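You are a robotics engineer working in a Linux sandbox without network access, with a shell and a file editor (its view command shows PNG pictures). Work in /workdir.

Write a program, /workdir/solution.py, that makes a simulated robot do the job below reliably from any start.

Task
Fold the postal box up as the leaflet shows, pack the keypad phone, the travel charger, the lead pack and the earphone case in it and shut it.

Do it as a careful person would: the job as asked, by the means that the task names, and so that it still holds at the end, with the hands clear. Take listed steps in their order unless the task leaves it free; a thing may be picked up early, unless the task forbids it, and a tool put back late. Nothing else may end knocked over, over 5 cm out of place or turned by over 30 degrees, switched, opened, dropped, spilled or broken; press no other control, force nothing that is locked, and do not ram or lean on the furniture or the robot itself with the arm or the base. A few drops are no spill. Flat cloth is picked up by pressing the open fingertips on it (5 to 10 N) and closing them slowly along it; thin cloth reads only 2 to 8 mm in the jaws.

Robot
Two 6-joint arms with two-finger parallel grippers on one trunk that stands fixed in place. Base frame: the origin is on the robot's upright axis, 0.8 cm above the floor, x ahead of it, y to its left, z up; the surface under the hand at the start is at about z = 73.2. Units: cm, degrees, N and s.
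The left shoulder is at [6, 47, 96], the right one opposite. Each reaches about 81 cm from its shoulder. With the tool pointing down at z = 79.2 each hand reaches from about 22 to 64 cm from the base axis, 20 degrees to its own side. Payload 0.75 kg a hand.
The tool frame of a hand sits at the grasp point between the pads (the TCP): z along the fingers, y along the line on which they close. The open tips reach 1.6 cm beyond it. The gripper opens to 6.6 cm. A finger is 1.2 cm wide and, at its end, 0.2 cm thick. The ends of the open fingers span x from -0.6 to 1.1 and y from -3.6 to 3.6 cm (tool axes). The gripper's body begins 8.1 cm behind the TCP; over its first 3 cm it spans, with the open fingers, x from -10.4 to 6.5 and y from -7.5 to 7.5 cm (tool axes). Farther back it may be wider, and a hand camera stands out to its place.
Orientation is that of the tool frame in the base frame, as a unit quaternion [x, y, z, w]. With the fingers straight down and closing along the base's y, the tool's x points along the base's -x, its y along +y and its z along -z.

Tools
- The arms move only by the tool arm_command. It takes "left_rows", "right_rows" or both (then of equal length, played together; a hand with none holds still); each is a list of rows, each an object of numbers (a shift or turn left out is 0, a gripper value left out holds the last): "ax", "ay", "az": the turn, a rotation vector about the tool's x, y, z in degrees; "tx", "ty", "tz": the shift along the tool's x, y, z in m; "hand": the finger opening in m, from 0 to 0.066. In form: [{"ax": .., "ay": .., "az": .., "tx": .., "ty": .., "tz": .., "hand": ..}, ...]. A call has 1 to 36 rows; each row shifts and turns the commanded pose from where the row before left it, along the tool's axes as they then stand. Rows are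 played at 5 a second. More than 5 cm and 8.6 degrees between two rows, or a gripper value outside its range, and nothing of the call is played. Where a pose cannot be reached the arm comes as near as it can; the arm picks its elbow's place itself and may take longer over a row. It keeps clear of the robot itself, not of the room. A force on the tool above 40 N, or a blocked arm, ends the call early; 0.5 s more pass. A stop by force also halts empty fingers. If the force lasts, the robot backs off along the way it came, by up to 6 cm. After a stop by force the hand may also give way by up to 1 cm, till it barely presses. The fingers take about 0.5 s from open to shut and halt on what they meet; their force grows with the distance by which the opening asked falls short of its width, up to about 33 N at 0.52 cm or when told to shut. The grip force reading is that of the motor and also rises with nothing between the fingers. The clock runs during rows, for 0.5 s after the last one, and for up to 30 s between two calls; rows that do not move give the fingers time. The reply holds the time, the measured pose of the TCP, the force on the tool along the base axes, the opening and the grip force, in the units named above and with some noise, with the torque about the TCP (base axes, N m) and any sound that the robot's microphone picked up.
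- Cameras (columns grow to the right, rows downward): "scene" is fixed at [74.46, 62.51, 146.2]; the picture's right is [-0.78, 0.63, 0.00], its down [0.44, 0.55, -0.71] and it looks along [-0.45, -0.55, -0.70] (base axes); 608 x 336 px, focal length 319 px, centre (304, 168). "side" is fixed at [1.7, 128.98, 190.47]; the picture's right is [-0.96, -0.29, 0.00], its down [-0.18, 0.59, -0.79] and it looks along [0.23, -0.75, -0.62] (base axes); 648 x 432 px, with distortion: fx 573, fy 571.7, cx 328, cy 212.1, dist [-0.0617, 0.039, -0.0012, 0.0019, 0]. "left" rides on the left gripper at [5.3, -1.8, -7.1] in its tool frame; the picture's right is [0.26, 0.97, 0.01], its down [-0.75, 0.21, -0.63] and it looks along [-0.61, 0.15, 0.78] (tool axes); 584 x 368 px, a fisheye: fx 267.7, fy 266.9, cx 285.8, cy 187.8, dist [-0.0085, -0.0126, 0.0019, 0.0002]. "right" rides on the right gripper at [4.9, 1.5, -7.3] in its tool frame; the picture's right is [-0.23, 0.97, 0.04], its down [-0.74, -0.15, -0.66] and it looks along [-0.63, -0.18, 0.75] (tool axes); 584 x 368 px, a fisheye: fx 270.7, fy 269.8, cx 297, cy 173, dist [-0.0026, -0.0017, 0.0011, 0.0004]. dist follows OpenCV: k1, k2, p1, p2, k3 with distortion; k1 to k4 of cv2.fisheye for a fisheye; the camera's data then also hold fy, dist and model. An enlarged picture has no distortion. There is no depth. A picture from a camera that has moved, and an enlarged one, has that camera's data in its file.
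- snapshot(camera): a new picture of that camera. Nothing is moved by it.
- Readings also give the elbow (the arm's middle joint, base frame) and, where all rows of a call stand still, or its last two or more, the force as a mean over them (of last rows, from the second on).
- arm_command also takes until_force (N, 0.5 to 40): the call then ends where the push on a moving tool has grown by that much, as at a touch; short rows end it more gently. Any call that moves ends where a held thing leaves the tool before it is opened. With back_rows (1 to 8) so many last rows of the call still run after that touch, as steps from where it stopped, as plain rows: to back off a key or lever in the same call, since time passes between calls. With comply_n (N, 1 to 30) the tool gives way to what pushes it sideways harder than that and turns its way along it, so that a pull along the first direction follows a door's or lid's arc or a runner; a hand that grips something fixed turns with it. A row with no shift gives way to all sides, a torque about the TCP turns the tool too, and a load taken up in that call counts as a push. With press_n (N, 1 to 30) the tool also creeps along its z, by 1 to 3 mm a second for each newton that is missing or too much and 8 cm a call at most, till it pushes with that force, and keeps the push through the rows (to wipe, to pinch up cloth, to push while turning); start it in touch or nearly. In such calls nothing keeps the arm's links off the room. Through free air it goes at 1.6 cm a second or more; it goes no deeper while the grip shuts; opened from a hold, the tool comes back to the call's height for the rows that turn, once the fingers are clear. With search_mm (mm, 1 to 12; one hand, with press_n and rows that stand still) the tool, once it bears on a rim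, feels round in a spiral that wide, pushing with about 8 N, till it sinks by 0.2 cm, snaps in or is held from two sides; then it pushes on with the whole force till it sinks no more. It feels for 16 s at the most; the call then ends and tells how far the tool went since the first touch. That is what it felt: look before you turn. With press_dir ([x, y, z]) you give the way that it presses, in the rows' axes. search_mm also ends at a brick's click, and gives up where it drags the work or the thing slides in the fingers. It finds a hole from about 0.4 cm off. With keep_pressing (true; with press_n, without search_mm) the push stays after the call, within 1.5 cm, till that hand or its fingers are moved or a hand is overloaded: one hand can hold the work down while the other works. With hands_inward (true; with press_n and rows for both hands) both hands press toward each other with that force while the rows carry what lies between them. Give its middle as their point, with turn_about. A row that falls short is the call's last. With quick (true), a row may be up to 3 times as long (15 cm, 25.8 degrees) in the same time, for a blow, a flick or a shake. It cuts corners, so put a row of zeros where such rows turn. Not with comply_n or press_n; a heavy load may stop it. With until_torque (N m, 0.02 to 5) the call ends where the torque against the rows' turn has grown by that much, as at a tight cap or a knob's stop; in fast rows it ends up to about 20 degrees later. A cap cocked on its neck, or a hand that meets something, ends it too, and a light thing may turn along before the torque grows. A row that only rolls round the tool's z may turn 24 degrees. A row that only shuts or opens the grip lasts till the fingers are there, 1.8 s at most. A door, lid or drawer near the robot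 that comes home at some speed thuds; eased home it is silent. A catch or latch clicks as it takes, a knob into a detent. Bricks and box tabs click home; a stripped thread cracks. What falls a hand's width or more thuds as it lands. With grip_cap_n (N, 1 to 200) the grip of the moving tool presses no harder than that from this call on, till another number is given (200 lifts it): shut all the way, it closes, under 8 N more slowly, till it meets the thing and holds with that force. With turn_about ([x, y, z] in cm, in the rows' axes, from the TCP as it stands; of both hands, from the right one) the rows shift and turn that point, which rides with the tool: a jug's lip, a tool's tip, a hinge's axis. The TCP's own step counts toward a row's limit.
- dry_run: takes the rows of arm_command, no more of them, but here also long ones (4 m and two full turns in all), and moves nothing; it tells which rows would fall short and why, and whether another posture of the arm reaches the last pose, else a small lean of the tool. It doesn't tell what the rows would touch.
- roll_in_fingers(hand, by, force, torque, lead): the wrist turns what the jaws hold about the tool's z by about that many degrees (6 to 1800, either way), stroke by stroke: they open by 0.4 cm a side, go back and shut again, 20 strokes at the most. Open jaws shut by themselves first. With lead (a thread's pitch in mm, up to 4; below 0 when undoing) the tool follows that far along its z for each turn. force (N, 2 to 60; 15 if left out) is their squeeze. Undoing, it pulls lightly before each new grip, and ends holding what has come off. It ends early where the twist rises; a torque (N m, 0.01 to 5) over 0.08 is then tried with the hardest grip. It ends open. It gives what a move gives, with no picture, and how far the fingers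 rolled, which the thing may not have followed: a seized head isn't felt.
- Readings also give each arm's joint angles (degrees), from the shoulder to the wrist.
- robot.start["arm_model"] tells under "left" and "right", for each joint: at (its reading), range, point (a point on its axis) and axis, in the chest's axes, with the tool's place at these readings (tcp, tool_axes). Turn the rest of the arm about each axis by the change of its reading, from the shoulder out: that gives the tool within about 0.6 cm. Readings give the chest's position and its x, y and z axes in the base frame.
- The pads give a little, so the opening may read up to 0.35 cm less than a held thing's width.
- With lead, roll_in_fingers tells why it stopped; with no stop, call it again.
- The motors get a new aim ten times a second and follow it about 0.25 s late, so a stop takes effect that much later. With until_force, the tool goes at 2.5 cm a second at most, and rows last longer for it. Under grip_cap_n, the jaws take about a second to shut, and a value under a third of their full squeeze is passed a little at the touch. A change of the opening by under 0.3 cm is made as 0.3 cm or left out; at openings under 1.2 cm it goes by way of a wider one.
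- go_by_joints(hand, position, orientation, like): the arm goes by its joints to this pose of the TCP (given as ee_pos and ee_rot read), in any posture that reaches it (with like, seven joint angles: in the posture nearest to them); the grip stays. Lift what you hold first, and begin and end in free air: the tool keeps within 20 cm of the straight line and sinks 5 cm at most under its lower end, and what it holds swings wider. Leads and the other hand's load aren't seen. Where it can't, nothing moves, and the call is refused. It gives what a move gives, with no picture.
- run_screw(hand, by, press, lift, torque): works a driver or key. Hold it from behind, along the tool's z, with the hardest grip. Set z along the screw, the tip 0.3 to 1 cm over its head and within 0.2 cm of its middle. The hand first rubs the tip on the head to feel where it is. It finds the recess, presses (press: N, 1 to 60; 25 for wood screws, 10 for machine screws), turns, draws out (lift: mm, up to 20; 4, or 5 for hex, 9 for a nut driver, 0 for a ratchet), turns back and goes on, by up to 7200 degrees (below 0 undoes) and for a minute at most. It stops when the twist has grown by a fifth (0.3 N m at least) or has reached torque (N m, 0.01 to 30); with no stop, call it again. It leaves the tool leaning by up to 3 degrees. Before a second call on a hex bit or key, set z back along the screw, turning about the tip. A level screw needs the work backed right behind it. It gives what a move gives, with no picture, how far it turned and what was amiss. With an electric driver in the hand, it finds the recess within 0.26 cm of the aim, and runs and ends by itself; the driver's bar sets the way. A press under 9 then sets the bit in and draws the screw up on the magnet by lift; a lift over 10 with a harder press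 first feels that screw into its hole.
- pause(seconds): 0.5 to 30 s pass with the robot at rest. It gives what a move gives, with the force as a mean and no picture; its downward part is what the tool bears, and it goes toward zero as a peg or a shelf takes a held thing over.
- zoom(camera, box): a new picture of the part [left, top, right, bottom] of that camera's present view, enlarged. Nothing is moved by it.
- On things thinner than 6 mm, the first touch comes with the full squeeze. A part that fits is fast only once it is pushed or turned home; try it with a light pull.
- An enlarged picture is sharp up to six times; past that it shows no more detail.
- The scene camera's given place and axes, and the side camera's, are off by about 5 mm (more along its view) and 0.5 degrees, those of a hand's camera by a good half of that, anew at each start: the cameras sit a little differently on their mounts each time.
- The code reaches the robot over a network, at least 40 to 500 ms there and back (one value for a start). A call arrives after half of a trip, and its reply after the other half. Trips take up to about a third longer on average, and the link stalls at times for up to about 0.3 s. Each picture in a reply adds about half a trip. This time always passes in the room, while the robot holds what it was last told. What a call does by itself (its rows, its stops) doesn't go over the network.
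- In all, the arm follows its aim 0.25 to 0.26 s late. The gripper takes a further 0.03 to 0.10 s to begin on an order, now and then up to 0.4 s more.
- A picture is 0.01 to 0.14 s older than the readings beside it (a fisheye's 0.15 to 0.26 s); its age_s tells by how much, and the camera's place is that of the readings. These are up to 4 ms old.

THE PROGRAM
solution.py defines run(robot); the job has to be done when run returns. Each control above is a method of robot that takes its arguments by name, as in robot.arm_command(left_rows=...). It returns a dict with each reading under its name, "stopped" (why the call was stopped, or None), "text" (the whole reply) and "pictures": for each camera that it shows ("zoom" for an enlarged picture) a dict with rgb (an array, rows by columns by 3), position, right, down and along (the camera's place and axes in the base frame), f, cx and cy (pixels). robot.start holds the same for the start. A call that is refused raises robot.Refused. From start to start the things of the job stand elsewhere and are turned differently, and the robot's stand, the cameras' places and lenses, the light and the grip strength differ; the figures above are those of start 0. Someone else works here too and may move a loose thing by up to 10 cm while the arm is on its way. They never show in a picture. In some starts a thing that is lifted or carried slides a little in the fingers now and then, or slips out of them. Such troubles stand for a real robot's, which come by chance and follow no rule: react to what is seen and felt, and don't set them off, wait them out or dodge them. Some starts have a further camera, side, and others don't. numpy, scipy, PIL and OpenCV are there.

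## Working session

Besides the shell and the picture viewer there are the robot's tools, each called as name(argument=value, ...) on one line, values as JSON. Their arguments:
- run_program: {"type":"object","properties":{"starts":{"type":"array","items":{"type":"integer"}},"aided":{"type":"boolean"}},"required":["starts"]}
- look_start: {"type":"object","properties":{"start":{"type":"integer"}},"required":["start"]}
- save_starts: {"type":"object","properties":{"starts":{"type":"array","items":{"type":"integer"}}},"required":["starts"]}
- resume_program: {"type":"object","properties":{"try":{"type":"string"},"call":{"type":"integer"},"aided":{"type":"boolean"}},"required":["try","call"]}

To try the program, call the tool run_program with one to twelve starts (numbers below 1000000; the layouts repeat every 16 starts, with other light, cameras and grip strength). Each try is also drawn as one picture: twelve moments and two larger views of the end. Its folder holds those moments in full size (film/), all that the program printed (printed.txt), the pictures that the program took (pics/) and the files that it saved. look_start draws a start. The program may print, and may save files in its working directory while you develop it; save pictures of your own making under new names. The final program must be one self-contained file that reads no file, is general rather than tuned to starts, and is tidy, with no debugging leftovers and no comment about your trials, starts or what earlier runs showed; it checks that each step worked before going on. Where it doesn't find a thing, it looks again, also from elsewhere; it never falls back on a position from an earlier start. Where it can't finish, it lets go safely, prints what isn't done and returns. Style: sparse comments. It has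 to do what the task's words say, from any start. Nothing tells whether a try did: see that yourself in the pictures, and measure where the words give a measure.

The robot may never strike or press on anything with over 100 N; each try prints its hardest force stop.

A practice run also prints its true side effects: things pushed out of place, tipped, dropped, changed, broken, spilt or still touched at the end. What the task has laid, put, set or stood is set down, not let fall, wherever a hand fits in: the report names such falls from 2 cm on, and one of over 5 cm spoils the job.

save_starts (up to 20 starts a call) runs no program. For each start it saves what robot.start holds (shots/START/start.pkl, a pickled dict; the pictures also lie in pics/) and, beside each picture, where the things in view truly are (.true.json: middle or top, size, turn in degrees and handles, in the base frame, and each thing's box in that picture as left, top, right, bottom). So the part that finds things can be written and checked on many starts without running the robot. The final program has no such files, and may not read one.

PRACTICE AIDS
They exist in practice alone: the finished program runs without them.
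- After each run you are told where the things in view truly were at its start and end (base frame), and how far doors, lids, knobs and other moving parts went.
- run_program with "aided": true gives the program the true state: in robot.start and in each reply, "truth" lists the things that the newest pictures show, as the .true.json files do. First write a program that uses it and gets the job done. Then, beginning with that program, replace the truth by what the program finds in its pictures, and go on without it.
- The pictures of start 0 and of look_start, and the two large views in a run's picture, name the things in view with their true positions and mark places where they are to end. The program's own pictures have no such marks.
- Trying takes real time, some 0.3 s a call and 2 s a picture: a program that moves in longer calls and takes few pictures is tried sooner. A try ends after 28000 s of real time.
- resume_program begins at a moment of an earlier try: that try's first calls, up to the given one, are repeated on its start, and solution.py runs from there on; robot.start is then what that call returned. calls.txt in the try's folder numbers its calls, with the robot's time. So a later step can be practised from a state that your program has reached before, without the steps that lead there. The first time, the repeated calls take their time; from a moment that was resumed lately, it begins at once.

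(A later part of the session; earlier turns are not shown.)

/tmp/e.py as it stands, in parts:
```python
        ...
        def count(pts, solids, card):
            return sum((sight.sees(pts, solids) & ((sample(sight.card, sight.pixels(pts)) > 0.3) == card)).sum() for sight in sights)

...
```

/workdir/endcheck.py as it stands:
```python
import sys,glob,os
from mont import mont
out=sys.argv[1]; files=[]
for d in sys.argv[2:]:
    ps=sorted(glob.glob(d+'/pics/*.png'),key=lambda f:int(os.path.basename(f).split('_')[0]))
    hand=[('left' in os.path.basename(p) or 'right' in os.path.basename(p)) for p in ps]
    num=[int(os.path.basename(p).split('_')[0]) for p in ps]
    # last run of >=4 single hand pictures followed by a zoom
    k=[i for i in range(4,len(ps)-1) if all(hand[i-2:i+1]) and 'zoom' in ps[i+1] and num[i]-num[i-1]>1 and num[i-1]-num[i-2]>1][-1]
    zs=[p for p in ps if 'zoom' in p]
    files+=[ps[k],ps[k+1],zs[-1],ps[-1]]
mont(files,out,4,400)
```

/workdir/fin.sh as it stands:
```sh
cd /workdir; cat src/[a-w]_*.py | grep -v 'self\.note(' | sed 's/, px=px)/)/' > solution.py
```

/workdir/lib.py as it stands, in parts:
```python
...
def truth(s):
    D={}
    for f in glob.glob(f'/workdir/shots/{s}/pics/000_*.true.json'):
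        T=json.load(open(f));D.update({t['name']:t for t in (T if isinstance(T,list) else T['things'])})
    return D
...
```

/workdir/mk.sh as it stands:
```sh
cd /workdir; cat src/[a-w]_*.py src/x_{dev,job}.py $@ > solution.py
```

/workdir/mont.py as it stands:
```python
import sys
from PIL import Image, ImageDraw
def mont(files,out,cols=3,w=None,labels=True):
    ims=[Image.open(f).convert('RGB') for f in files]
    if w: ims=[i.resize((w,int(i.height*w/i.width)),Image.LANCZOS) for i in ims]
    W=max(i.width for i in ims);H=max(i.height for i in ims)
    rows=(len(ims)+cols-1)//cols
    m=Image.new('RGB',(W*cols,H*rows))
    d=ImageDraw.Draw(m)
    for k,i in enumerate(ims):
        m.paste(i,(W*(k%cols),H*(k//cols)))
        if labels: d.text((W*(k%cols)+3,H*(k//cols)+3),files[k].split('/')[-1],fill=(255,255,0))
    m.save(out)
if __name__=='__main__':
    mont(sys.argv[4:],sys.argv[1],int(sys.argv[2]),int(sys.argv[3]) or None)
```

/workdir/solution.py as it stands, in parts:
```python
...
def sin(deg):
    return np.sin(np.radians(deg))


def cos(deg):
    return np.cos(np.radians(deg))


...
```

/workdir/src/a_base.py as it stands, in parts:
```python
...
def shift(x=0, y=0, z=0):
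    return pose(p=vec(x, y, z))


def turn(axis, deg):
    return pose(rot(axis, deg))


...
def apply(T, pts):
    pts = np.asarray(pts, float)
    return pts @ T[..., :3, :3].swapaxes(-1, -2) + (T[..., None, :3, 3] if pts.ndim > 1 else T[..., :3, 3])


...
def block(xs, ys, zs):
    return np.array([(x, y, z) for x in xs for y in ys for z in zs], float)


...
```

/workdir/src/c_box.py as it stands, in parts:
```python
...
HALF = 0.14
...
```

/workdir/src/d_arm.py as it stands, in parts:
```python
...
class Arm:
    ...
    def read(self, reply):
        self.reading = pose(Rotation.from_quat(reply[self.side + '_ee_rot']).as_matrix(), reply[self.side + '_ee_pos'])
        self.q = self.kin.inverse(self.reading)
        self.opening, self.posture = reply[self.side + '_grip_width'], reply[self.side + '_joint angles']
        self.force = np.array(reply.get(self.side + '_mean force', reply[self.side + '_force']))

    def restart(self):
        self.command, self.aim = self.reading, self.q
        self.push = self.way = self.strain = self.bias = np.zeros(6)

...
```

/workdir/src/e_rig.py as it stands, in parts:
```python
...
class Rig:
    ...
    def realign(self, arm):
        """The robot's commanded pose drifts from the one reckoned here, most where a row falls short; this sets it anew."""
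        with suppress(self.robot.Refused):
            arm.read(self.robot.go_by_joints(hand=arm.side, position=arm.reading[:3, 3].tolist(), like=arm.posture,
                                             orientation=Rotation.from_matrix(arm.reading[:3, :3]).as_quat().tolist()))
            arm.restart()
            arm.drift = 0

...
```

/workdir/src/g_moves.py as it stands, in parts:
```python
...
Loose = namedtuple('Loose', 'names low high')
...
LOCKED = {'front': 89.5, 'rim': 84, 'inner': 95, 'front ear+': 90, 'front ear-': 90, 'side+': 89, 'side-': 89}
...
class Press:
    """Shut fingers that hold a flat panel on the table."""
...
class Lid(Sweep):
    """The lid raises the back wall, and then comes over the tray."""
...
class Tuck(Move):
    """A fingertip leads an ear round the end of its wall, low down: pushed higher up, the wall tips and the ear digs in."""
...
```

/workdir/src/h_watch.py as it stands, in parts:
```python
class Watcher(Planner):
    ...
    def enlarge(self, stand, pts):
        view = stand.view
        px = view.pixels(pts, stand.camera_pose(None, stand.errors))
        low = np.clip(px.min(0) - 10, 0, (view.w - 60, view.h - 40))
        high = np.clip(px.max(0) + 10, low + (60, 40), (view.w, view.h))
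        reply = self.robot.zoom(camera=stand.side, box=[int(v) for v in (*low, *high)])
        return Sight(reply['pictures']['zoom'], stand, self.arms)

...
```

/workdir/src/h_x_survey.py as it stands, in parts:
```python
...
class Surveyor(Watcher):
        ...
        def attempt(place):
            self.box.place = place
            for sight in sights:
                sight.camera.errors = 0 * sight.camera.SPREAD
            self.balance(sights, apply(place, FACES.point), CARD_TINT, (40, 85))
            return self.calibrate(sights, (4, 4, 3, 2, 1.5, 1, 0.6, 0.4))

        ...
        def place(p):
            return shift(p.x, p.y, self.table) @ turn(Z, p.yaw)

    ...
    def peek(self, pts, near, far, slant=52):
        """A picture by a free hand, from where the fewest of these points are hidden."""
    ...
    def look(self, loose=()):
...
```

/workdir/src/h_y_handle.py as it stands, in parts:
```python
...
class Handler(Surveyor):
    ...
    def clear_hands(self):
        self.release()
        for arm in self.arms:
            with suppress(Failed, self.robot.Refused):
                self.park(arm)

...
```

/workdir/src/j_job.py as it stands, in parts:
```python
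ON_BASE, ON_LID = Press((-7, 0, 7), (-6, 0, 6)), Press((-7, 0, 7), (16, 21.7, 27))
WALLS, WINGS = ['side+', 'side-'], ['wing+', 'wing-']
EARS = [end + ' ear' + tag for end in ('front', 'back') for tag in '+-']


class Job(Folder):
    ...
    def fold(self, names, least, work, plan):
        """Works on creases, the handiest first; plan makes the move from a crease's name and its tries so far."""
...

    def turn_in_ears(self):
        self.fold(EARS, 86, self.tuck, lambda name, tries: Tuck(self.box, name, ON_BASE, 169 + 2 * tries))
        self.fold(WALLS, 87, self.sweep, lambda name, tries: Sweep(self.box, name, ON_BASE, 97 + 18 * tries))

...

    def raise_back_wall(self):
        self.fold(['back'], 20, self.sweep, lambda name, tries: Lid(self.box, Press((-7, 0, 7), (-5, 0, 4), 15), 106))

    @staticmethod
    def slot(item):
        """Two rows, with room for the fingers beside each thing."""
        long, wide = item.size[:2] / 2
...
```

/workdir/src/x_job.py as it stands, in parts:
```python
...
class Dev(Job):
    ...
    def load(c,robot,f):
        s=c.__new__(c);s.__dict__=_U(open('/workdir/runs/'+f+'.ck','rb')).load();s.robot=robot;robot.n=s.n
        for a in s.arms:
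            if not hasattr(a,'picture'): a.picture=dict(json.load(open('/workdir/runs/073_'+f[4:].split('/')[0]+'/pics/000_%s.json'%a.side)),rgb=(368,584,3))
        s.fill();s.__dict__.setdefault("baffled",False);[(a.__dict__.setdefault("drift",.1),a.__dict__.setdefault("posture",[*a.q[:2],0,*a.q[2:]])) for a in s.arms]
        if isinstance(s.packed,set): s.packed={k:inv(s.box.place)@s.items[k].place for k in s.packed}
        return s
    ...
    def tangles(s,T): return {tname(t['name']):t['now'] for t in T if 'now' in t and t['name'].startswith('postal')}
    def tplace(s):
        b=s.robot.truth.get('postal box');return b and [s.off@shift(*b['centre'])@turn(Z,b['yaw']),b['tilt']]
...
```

```bash
cd /workdir && cat > /tmp/r.py <<'E'
def revive(robot,ck):
    J=Dev.load(robot,ck)
    for cam in J.stands+J.arms: r=robot.snapshot(camera=cam.side)
    J.reply=r;T=dict(robot.truth)
    for a in J.arms:
        a.read(r);a.asked=a.opening;a.restart();J.realign(a)
    J.box.place=J.tplace()[0];J.box.place[2,3]=J.table+HALF
    J.box.angles.update({**LOCKED,'wing+':89,'wing-':89,'back ear+':89,'back ear-':89});J.box.angles.update(J.tangles(T.values()))
    print('true',J.tangles(T.values()))
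    for n,it in J.items.items():
        if n in T: it.place=shift(*apply(J.off,T[n]['centre'])[:2],J.table)@turn(Z,T[n]['yaw']+90)
    J.heard='click'
    return J
E
cat > /tmp/m.py <<'E'
def main(robot):
    J=revive(robot,'117_start350068/surveyed');J.step='raise_back_wall'
    J.attempt(J.sweep,Lid(J.box, Press((-7, 0, 7), (-5, 0, 4), 15), 106))
    print(J.tangles(robot.truth.values()))
    J.clear_hands()
    for x in (9,-9):
        for st in J.stands: J.enlarge(st,apply(J.box.place,block((x-4,x+4),(6,14),(0,5))))
        J.peek(apply(J.box.place,block((x-2,x,x+2),(8.8,9.5),(0.4,))),14,20,65)
E
bash mk.sh /tmp/r.py /tmp/m.py
```

```text
(no output)
```

resume_program(try="116_start350068", call=1109, aided=true)

```text
start 350068: the program ran to its end; ended at 1673 s after 4 calls; force stops 0; side effects: none; picture: runs/118_start350068/film.png
truly, at the start (base frame, cm): postal box middle [31.4, -5.3, 74.6], turned 155.0 degrees; keypad phone middle [34.4, 35.5, 75.2], turned 55.0 degrees; postal box inside top [31.3, -5.4, 74.7], turned 155.0 degrees; travel charger middle [45.7, -45.8, 75.5], turned 134.0 degrees; lead pack middle [48.8, -36.0, 75.5], turned 154.0 degrees; earphone case middle [48.8, 23.0, 75.5], turned -8.0 degrees; postal box left back ear middle [39.0, -21.0, 74.6], turned to 0.0 degrees (shut 90.0, open 0.0); postal box left lid wing middle [33.5, -30.6, 74.6], turned to 0.0 degrees (shut 90.0, open 0.0); postal box left side middle [43.7, -11.0, 74.6], turned to 0.0 degrees (shut 90.0, open 0.0); postal box back wall middle [26.7, -15.3, 74.6], turned to -0.0 degrees (shut 90.0, open 0.0); postal box lid middle [22.2, -25.0, 74.6], turned to -0.0 degrees (shut 90.0, open 0.0); postal box right front ear middle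 [23.8, 10.7, 74.6], turned to -0.0 degrees (shut 90.0, open 0.0); postal box front wall middle [36.1, 4.8, 74.6], turned to -0.0 degrees (shut 90.0, open 0.0); postal box wall top middle [37.2, 7.4, 74.6], turned to -0.0 degrees (shut 90.0, open 0.0); postal box lid flap middle [18.0, -34.2, 74.6], turned to 0.0 degrees (shut 90.0, open 0.0); postal box inner wall middle [38.4, 9.8, 74.6], turned to -0.0 degrees (shut 90.0, open 0.0)
truly, at the end (base frame, cm): postal box middle [39.6, 18.4, 74.6], turned -175.0 degrees; keypad phone middle [34.4, 35.5, 75.2], turned 55.0 degrees; postal box inside top [39.6, 18.2, 74.7], turned -175.0 degrees; travel charger middle [45.7, -45.8, 75.5], turned 134.0 degrees; lead pack middle [56.1, -36.6, 75.5], turned 154.0 degrees; earphone case middle [48.2, 30.8, 75.5], turned 5.0 degrees; postal box lid middle [41.6, -3.3, 74.6], turned to -0.0 degrees (shut 90.0, open 0.0); postal box right lid wing middle [31.2, -4.6, 76.5], turned to 95.5 degrees (shut 90.0, open 0.0); postal box lid flap middle [42.5, -12.4, 76.3], turned to 57.5 degrees (shut 90.0, open 0.0); postal box back wall middle [40.6, 7.3, 74.6], turned to 0.0 degrees (shut 90.0, open 0.0); postal box left lid wing middle [52.4, -2.5, 76.5], turned to 88.5 degrees (shut 90.0, open 0.0); postal box right back ear middle [31.9, 8.3, 77.0], turned to 70.1 degrees (shut 90.0, open 0.0); postal box left back ear middle [48.7, 10.8, 77.0], turned to 88.7 degrees (shut 90.0, open 0.0); postal box right side middle [28.4, 17.3, 77.0], turned to 89.5 degrees (shut 90.0, open 0.0); leaflet middle [65.3, -2.0, 87.7], turned -79.0 degrees; postal box left side middle [50.7, 19.4, 77.0], turned to 90.2 degrees (shut 90.0, open 0.0)
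truly, parts that move: postal box left back ear turns from 90 (shut) to 0 (open) degrees: 0 at the start, -78.9 to 169.8 on the way, 88.7 at the end; postal box left lid wing turns from 90 (shut) to 0 (open) degrees: 0 at the start, 0 to 170 on the way, 88.5 at the end; postal box left side turns from 90 (shut) to 0 (open) degrees: 0 at the start, 0 to 161.4 on the way, 90.2 at the end; postal box back wall turns from 90 (shut) to 0 (open) degrees: -0 at the start, -0.7 to 2.3 on the way, 0 at the end; postal box lid turns from 90 (shut) to 0 (open) degrees: -0 at the start, -0 to 0.2 on the way, -0 at the end; postal box right front ear turns from 90 (shut) to 0 (open) degrees: -0 at the start, -66.4 to 172 on the way, 89.6 at the end; postal box front wall turns from 90 (shut) to 0 (open) degrees: -0 at the start, -0 to 91.1 on the way, 89.5 at the end; postal box wall top turns from 90 (shut) to 0 (open) degrees: -0 at the start, -0.5 to 98.3 on the way, 80.5 at the end
Traceback (most recent call last):
  File "solution.py", line 2268, in revive
    a.read(r);a.asked=a.opening;a.restart();J.realign(a)
    ~~~~~~^^^
  File "solution.py", line 467, in read
    self.reading = pose(Rotation.from_quat(reply[self.side + '_ee_rot']).as_matrix(), reply[self.side + '_ee_pos'])
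                                           ~~~~~^^^^^^^^^^^^^^^^^^^^^^^
KeyError: 'left_ee_rot'
```

```bash
cd /workdir && python3 - <<'E'
import glob,re,numpy as np
err={};late=[]
fs=[f for f in sorted(glob.glob('runs/*/dev.txt')) if int(f[5:8])>=87]
n=0
for f in fs:
    t=open(f).read()
    if 'DONE fold_lid_edges' not in t: continue
    n+=1
    for l in t.split('DONE raise_back_wall')[0].split('\n'):
        if l.startswith('  look'):
            m=re.findall(r'(back ear[+-]|wing[+-])=(-?\d+)/(-?\d+)(!?)',l)
            for k,e,a,b in m:
                if int(a)>60: err.setdefault(k[:-1],{})[(f,k,e,a)]=(int(e)-int(a),int(a),int(e))
    last=[l for l in t.split('DONE fold_lid_edges')[0].split('\n') if l.startswith('  look')][-1]
    m=re.findall(r'(back ear[+-]|wing[+-]|side[+-])=(-?\d+)/(-?\d+)!',last)
    if m: print(f,m)
print(n)
for k,v in err.items():
    v=np.array(list(v.values()));print(k,len(v),'err',np.percentile(v[:,0],[0,1,5,50,95,99,100]),'true',np.percentile(v[:,1],[0,1,5,25,50,95,100]),'est',np.percentile(v[:,2],[0,1,5,25,50,95,100]))
E
```

```text
runs/087_start104/dev.txt [('wing+', '99', '94')]
runs/087_start106/dev.txt [('back ear+', '91', '87'), ('wing+', '94', '88')]
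runs/089_start108/dev.txt [('wing+', '96', '90')]
runs/089_start118/dev.txt [('wing+', '92', '88')]
runs/093_start129/dev.txt [('wing+', '109', '89')]
runs/093_start133/dev.txt [('wing+', '92', '86')]
runs/093_start135/dev.txt [('wing+', '116', '87')]
runs/093_start136/dev.txt [('wing+', '95', '89')]
runs/093_start137/dev.txt [('wing+', '108', '92')]
runs/094_start148/dev.txt [('wing+', '97', '92')]
runs/097_start161/dev.txt [('wing+', '97', '91')]
runs/097_start165/dev.txt [('wing+', '112', '93')]
runs/102_start168/dev.txt [('back ear+', '84', '92')]
runs/106_start1200/dev.txt [('wing+', '96', '91')]
runs/106_start1207/dev.txt [('wing+', '92', '86')]
runs/106_start1212/dev.txt [('wing+', '94', '89')]
62
back ear 178 err [-13. -12.  -5.  -1.   0.   1.   4.] true [82.   83.   84.   86.   88.   92.15 94.  ] est [76.   79.31 82.   84.   86.   91.   93.  ]
wing 134 err [-3.   -2.   -2.   -0.5   6.   25.36 29.  ] true [86.   86.   88.   90.   91.   94.35 96.  ] est [ 86.    87.    87.65  90.    91.    97.7  116.  ]
```

```bash
cd /workdir && python3 - <<'E'
p='src/j_job.py';s=open(p).read()
old1='''    def turn_in_ears(self):
        self.fold(EARS, 86, self.tuck, lambda name, tries: Tuck(self.box, name, ON_BASE, 169 + 2 * tries))
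'''
new1='''    def fold_ears(self, names, least):
        self.fold(names, least, self.tuck, lambda name, tries: Tuck(self.box, name, ON_BASE, 169 + 2 * tries))

    def turn_in_ears(self):
        self.fold_ears(FRONT_EARS + BACK_EARS, 86)
'''
old2='''    def raise_back_wall(self):
'''
new2='''    def raise_back_wall(self):
        """An ear that has been bent out again would block the wall."""
        for name in BACK_EARS:
            self.look([Loose([name], -49, 119)])
        self.fold_ears(BACK_EARS, 79)
'''
old3="EARS = [end + ' ear' + tag for end in ('front', 'back') for tag in '+-']\n"
new3="FRONT_EARS, BACK_EARS = ['front ear+', 'front ear-'], ['back ear+', 'back ear-']\n"
for a,b in((old1,new1),(old2,new2),(old3,new3)):
    assert s.count(a)==1;s=s.replace(a,b)
open(p,'w').write(s)
E
grep -n "EARS" src/*.py
sed -i 's/    J.reply=r;T=dict(robot.truth)/    T=dict(robot.truth);J.reply=r=robot.pause(seconds=0.5)/' /tmp/r.py
cat > /tmp/m.py <<'E'
def main(robot):
    J=revive(robot,'117_start350068/surveyed');J.step='raise_back_wall'
    J.box.angles['back ear+']=88
    J.raise_back_wall()
    print(J.tangles(robot.truth.values()))
E
bash mk.sh /tmp/r.py /tmp/m.py
```

```text
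src/j_job.py:5:FRONT_EARS, BACK_EARS = ['front ear+', 'front ear-'], ['back ear+', 'back ear-']
src/j_job.py:48:        self.fold_ears(FRONT_EARS + BACK_EARS, 86)
src/j_job.py:70:        for name in BACK_EARS:
src/j_job.py:72:        self.fold_ears(BACK_EARS, 79)
```

resume_program(try="116_start350068", call=1109, aided=true)

```text
start 350068: the program ran to its end; ended at 1789 s after 90 calls; force stops 0; side effects: none; picture: runs/119_start350068/film.png
truly, at the start (base frame, cm): postal box middle [31.4, -5.3, 74.6], turned 155.0 degrees; keypad phone middle [34.4, 35.5, 75.2], turned 55.0 degrees; postal box inside top [31.3, -5.4, 74.7], turned 155.0 degrees; travel charger middle [45.7, -45.8, 75.5], turned 134.0 degrees; lead pack middle [48.8, -36.0, 75.5], turned 154.0 degrees; earphone case middle [48.8, 23.0, 75.5], turned -8.0 degrees; postal box left back ear middle [39.0, -21.0, 74.6], turned to 0.0 degrees (shut 90.0, open 0.0); postal box left lid wing middle [33.5, -30.6, 74.6], turned to 0.0 degrees (shut 90.0, open 0.0); postal box left side middle [43.7, -11.0, 74.6], turned to 0.0 degrees (shut 90.0, open 0.0); postal box back wall middle [26.7, -15.3, 74.6], turned to -0.0 degrees (shut 90.0, open 0.0); postal box lid middle [22.2, -25.0, 74.6], turned to -0.0 degrees (shut 90.0, open 0.0); postal box right front ear middle [23.8, 10.7, 74.6], turned to -0.0 degrees (shut 90.0, open 0.0); postal box front wall middle [36.1, 4.8, 74.6], turned to -0.0 degrees (shut 90.0, open 0.0); postal box wall top middle [37.2, 7.4, 74.6], turned to -0.0 degrees (shut 90.0, open 0.0); postal box lid flap middle [18.0, -34.2, 74.6], turned to 0.0 degrees (shut 90.0, open 0.0); postal box inner wall middle [38.4, 9.8, 74.6], turned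 to -0.0 degrees (shut 90.0, open 0.0)
truly, at the end (base frame, cm): postal box middle [39.5, 18.4, 74.6], turned -175.0 degrees; keypad phone middle [34.4, 35.5, 75.2], turned 55.0 degrees; postal box inside top [39.6, 18.3, 74.7], turned -175.0 degrees; travel charger middle [45.7, -45.8, 75.5], turned 134.0 degrees; lead pack middle [56.1, -36.6, 75.5], turned 154.0 degrees; earphone case middle [48.2, 30.9, 75.5], turned 5.0 degrees; postal box lid flap middle [42.0, -7.2, 88.9], turned to 57.7 degrees (shut 90.0, open 0.0); postal box wall top middle [38.8, 26.8, 79.5], turned to 80.5 degrees (shut 90.0, open 0.0); postal box inner wall middle [38.8, 26.4, 77.2], turned to 98.5 degrees (shut 90.0, open 0.0); postal box front wall middle [38.7, 27.1, 77.0], turned to 89.5 degrees (shut 90.0, open 0.0); postal box right front ear middle [30.5, 26.0, 77.1], turned to 89.6 degrees (shut 90.0, open 0.0); postal box left side middle [50.6, 19.5, 77.0], turned to 90.2 degrees (shut 90.0, open 0.0); postal box right side middle [28.4, 17.4, 77.0], turned to 89.1 degrees (shut 90.0, open 0.0); postal box lid middle [41.3, -0.8, 82.2], turned to -0.1 degrees (shut 90.0, open 0.0); postal box left back ear middle [48.7, 10.9, 77.0], turned to 89.5 degrees (shut 90.0, open 0.0); postal box back wall middle [40.5, 7.8, 76.0], turned to 35.6 degrees (shut 90.0, open 0.0)
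truly, parts that move: postal box left back ear turns from 90 (shut) to 0 (open) degrees: 0 at the start, -78.9 to 169.8 on the way, 89.5 at the end; postal box left lid wing turns from 90 (shut) to 0 (open) degrees: 0 at the start, 0 to 170 on the way, 88.5 at the end; postal box left side turns from 90 (shut) to 0 (open) degrees: 0 at the start, 0 to 161.4 on the way, 90.2 at the end; postal box back wall turns from 90 (shut) to 0 (open) degrees: -0 at the start, -0.7 to 90.6 on the way, 35.6 at the end; postal box lid turns from 90 (shut) to 0 (open) degrees: -0 at the start, -0.4 to 14.5 on the way, -0.1 at the end; postal box right front ear turns from 90 (shut) to 0 (open) degrees: -0 at the start, -66.4 to 172 on the way, 89.6 at the end; postal box front wall turns from 90 (shut) to 0 (open) degrees: -0 at the start, -0 to 91.1 on the way, 89.5 at the end; postal box wall top turns from 90 (shut) to 0 (open) degrees: -0 at the start, -0.5 to 98.3 on the way, 80.5 at the end
```

```bash
cd /workdir && bash fin.sh; cat runs/119_start350068/dev.txt | cut -c1-220
```

```text
true {'lid': -0.0, 'wing+': 95.5, 'flap': 57.5, 'back': 0.0, 'wing-': 88.5, 'back ear+': 70.1, 'back ear-': 88.7, 'side+': 89.5, 'side-': 90.2}
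  look 84 [39.8 17.9] -175.0 d0.18 ag0.90 UNSURE back ear+=69/70
  look 86 [39.9 17.9] -175.0 d0.18 ag0.92  back ear+=70/70
  look 90 [39.9 17.9] -175.0 d0.20 ag0.91  back ear-=90/89
CK 90 Tuck back ear+ 169 t=1681
 plan pitch=37.7 last_lean=17.7 spin=180.0 hx=-1.5 hy=-0.8 hturn=-94.3 hlean=7.7 hpitch=7.6 fault=0.3 score=0.5 right
  look 102 [39.8 17.8] -175.0 d0.26 ag0.89  
    . 107 back ear+ 93/82  e [ 0.1 -0.1  0. ] w 4.4 m0.0  box [-0.1 -0.2  0. ] 0 0 
    . 108 back ear+ 136/129  e [ 0.2 -0.2  0. ] w 2.2 m-0.1  box [-0.1 -0.2  0. ] 0 0 
    . 109 back ear+ 179/165  e [-0.3  0.  -0.4] w 1.88 m-0.3  box [-0.1 -0.2  0. ] 0 0 
    . 110 back ear+ 179/165  e [-0.2  0.1 -0.4] w 1.84 m-0.2  box [-0.1 -0.2  0. ] 0 0 
    . 111 back ear+ 179/166  e [-0.2  0.1 -0.4] w 1.88 m0.0  box [-0.1 -0.2  0. ] 0 0 
    . 112 back ear+ 90/95  e [-0.1 -0.2 -0.3] w 4.48 m0.0  box [-0.1 -0.2  0. ] 0 0 
  look 119 [39.9 17.9] -175.0 d0.20 ag0.85  back ear+=98/95 side+=88/nan
CK 119 Lid back 106 t=1720
 plan along=-0.2 pitch=7.4 lean=-45.4 last_lean=-41.5 spin=180.0 hx=-0.8 hy=-0.8 hturn=-104.6 hlean=-7.4 hpitch=16.3 fault=0.0 score=0.1 right
  look 132 [39.8 17.8] -175.0 d0.28 ag0.89  
    . 137   e [ 0.9 -1.3  0.5] w 6.6 m0.0  box [-0.  -0.4  0. ] 0 0 
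    . 138 back 48/42 lid -0/13  e [ 1.6 -1.5 -0. ] w 6.6 m0.0  box [-0.  -0.4  0. ] 0 0 
    . 140   e [-0.1 -0.1  0.3] w 6.6 m0.0  box [-0.  -0.4  0. ] 0 0 
  look 144 [39.8 17.9] -175.0 d0.22 ag0.81  back=13/nan lid=-0/-0
    . 149 back 22/nan lid -0/2  e [ 0.1  0.1 -0.2] w 6.6 m0.0  box [-0.  -0.2  0. ] 0 0 
    . 150 back 42/36 lid -0/8  e [ 0.2  0.1 -0.3] w 6.6 m0.4  box [-0.  -0.2  0. ] 0 0 
    . 151 back 62/54 lid -0/10  e [ 0.2 -0.1  0.1] w 6.6 m0.7  box [-0.  -0.2  0. ] 0 0 
    . 152 back 82/74 lid -0/10  e [ 0.2  0.  -0. ] w 6.6 m0.6  box [-0.  -0.2  0. ] 0 0 
    . 153 back 90/90 lid 11/10  e [ 0.1  0.1 -0. ] w 6.6 m0.6  box [-0.  -0.2  0. ] 0 0 
    . 154 back 90/91 lid 16/14  e [0.1 0.  0.3] w 6.6 m0.8  box [-0.  -0.2  0. ] 0 0 
    . 155 back 30/36 lid 1/-0  e [-0.1 -0.   0.4] w 6.6 m0.0  box [-0.  -0.2  0. ] 0 0 
  look 163 [39.8 17.9] -175.0 d0.15 ag0.83  back=35/36 lid=0/-0
DONE raise_back_wall 163 t=1788
{'flap': 57.7, 'rim': 80.5, 'inner': 98.5, 'front': 89.5, 'front ear-': 89.6, 'front ear+': 89.6, 'side-': 90.2, 'side+': 89.1, 'lid': -0.1, 'back ear-': 89.5, 'back': 35.6}
```

```bash
cd /workdir && cp solution.py old/solution_120.py && cp -r src old/src_120; for s in 350017 350085; do awk 'NF>4' runs/116_start$s/calls.txt | head; done; python3 endcheck.py /tmp/e1.png runs/116_start{350000,350017,350034,350051}; python3 endcheck.py /tmp/e2.png runs/116_start{350085,350102,350119}
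```

```text
(no output)
```

View /tmp/e1.png

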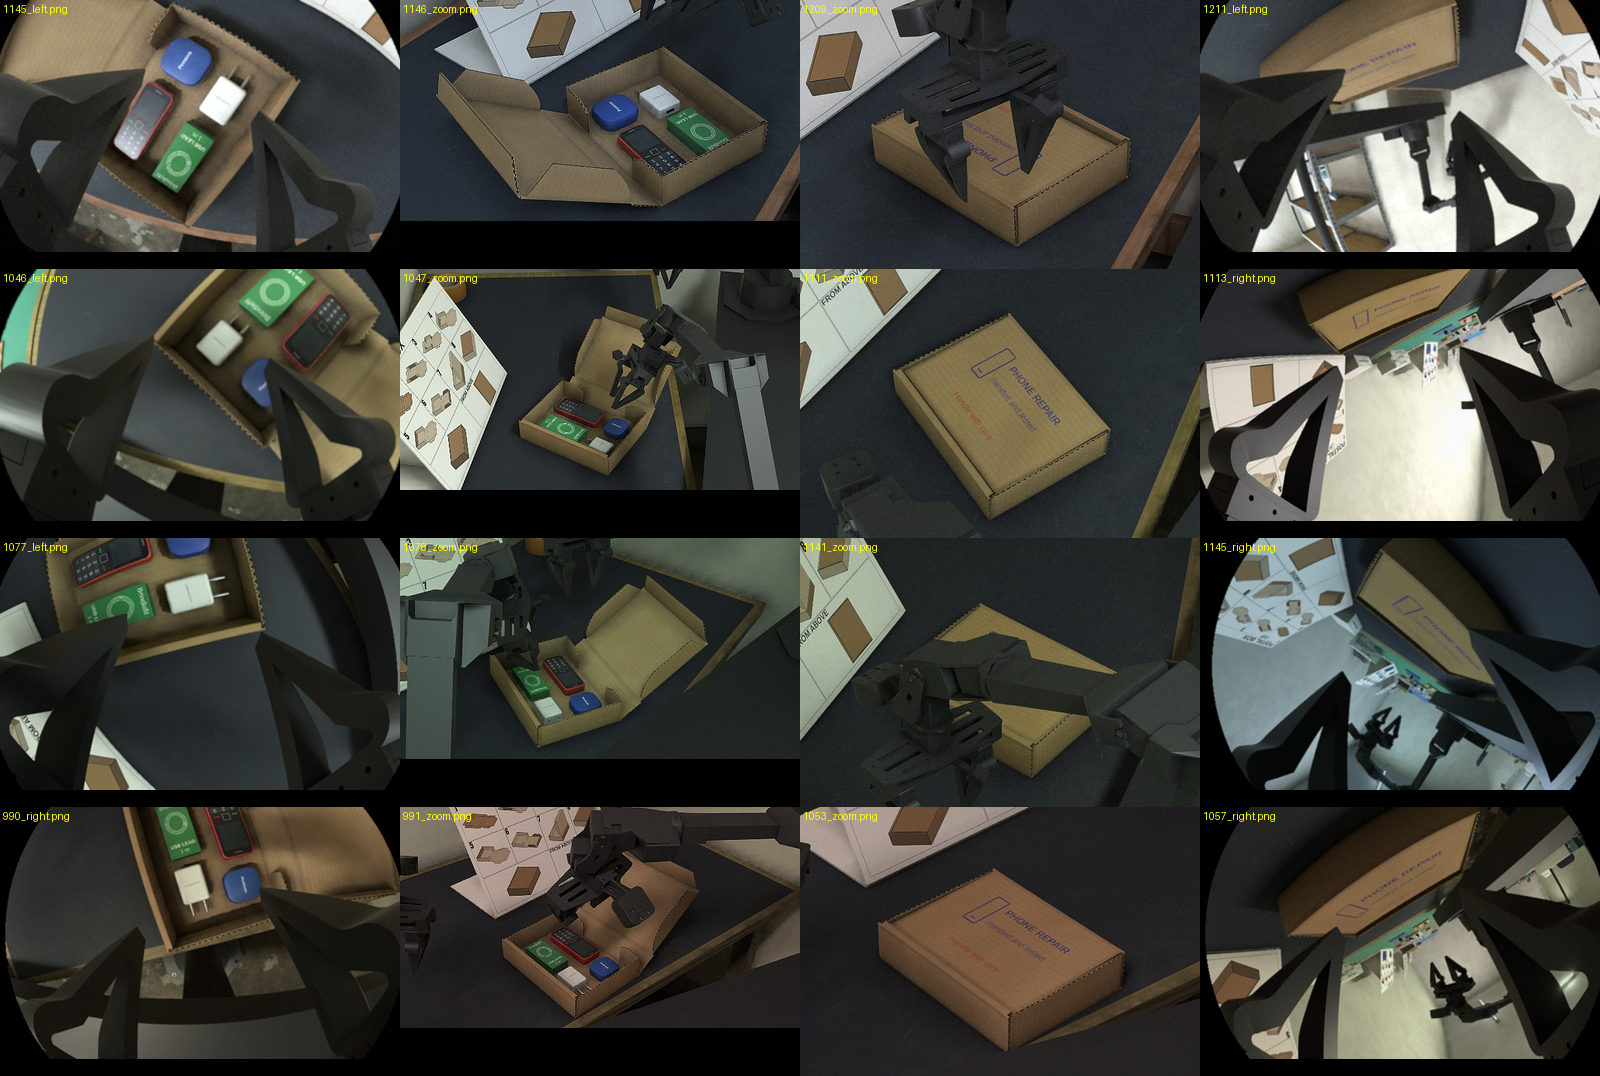

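View /tmp/e2.png

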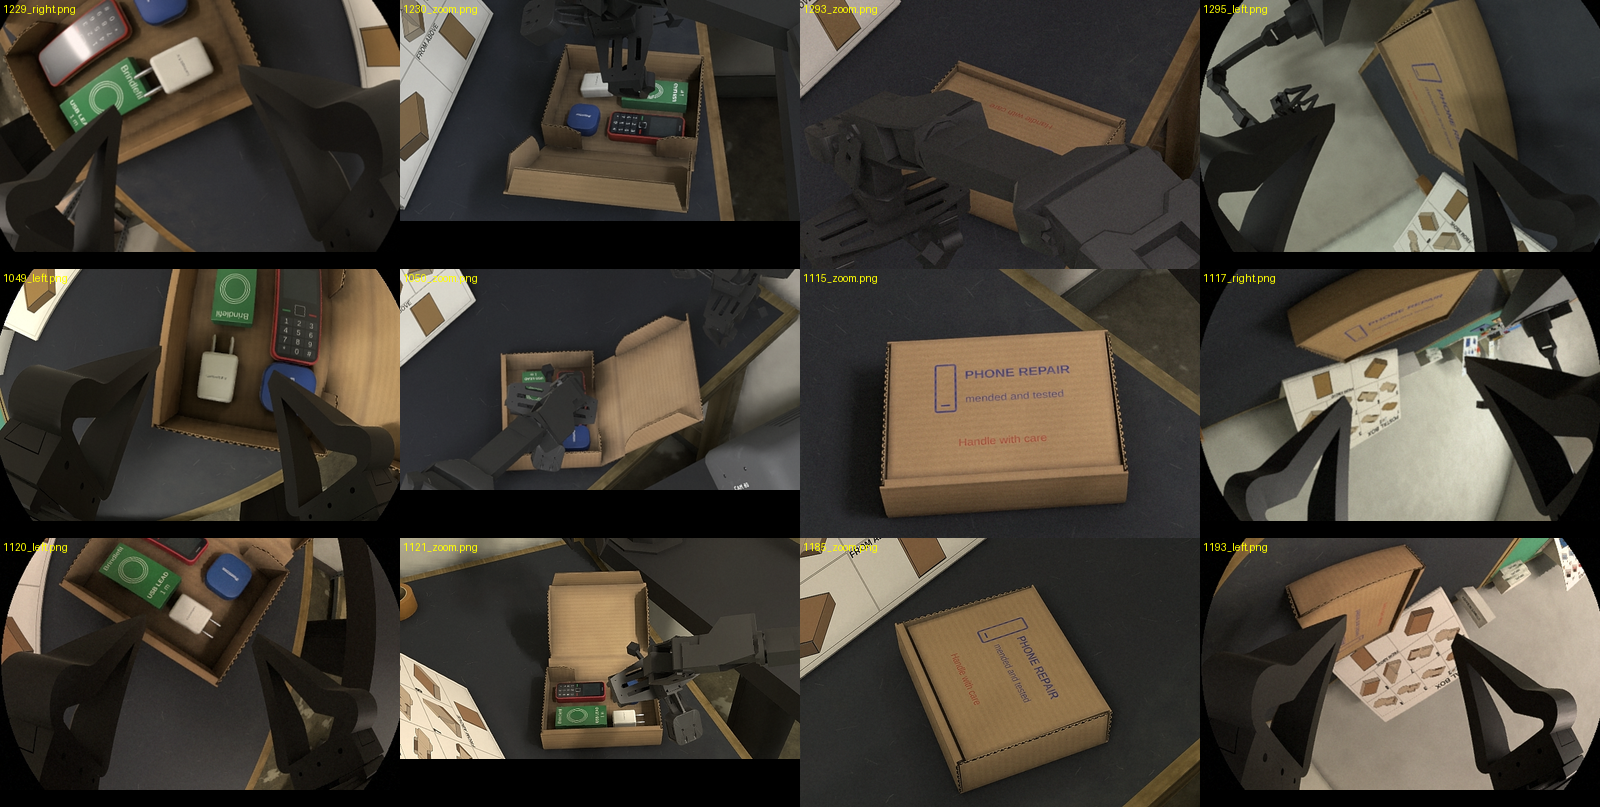

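```bash
cd /workdir && cmp solution.py old/solution_120.py && python3 - <<'E'
import glob,pickle,numpy as np
rows=[]
for f in sorted(glob.glob('runs/*/dev.txt')):
    if int(f[5:8])<93 or 'DONE pack' not in open(f).read(): continue
    try: L=pickle.load(open(f.replace('dev.txt','log.pkl'),'rb'))
    except Exception: continue
    for name,kw,r,n in L[::-1]:
        T={t['name']:t for t in r.get('truth',[])}
        if {'postal box','travel charger','lead pack'}<=set(T):
            b=T['postal box'];a=np.radians(b['yaw']);u=np.array([np.cos(a),np.sin(a),0])
            x=lambda k:(np.array(T[k]['centre'])-b['centre'])@u
            h=lambda k:max(T[k]['size'][:2])/2
            c='travel charger'
            if abs(x(c)-5)<4: rows.append((x(c)-h(c)-x('lead pack')-h('lead pack'),10.55-x(c)-h(c),2*h(c),T[c]['tilt']))
            break
R=np.array(rows);print(len(R))
for k,n in enumerate(('gap to lead pack','gap to wing','length','tilt')): print(n,np.percentile(R[:,k],[0,5,25,50,75,95,100]).round(2))
E
grep -h "trying again" runs/1[01]*/dev.txt runs/1[01]*/printed.txt | cut -c1-70 | sed -E 's/row [0-9]+/row N/' | sort | uniq -c | sort -rn; grep -l "passed its limit" runs/*/dev.txt | tail -5
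```

```text
42
gap to lead pack [0.44 0.67 1.09 1.61 2.   2.25 2.51]
gap to wing [0.46 1.26 1.78 2.05 2.2  2.56 2.95]
length [6.3  6.3  6.6  6.85 7.   7.2  7.2 ]
tilt [0. 0. 0. 0. 0. 0. 0.]
     13 trying again: the wing+ does not come up
      8 trying again: stopped in row N (right hand): the force on the tool pas
      7 trying again: the wing- does not come up
      7 trying again: the travel charger has moved
      6 trying again: the keypad phone has moved
      4 trying again: the box has moved
      3 trying again: the side+ does not come up
      3 trying again: the flap does not come up
      3 trying again: the earphone case has moved
      3 trying again: stopped in row N (left hand): the force on the tool pass
      2 trying again: the fingers do not get round the earphone case
      2 trying again: the earphone case is not to be found
      2 trying again: the earphone case is not in the jaws
      1 trying again: the wings do not go in
      1 trying again: the keypad phone is not to be found
      1 trying again: the flap is caught
      1 trying again: the fingers do not get round the travel charger
      1 trying again: stopped in row N (left hand): the arm was blocked; the 
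runs/095_start148/dev.txt
runs/096_start148/dev.txt
runs/097_start165/dev.txt
runs/097_start166/dev.txt
runs/111_start3214/dev.txt
```

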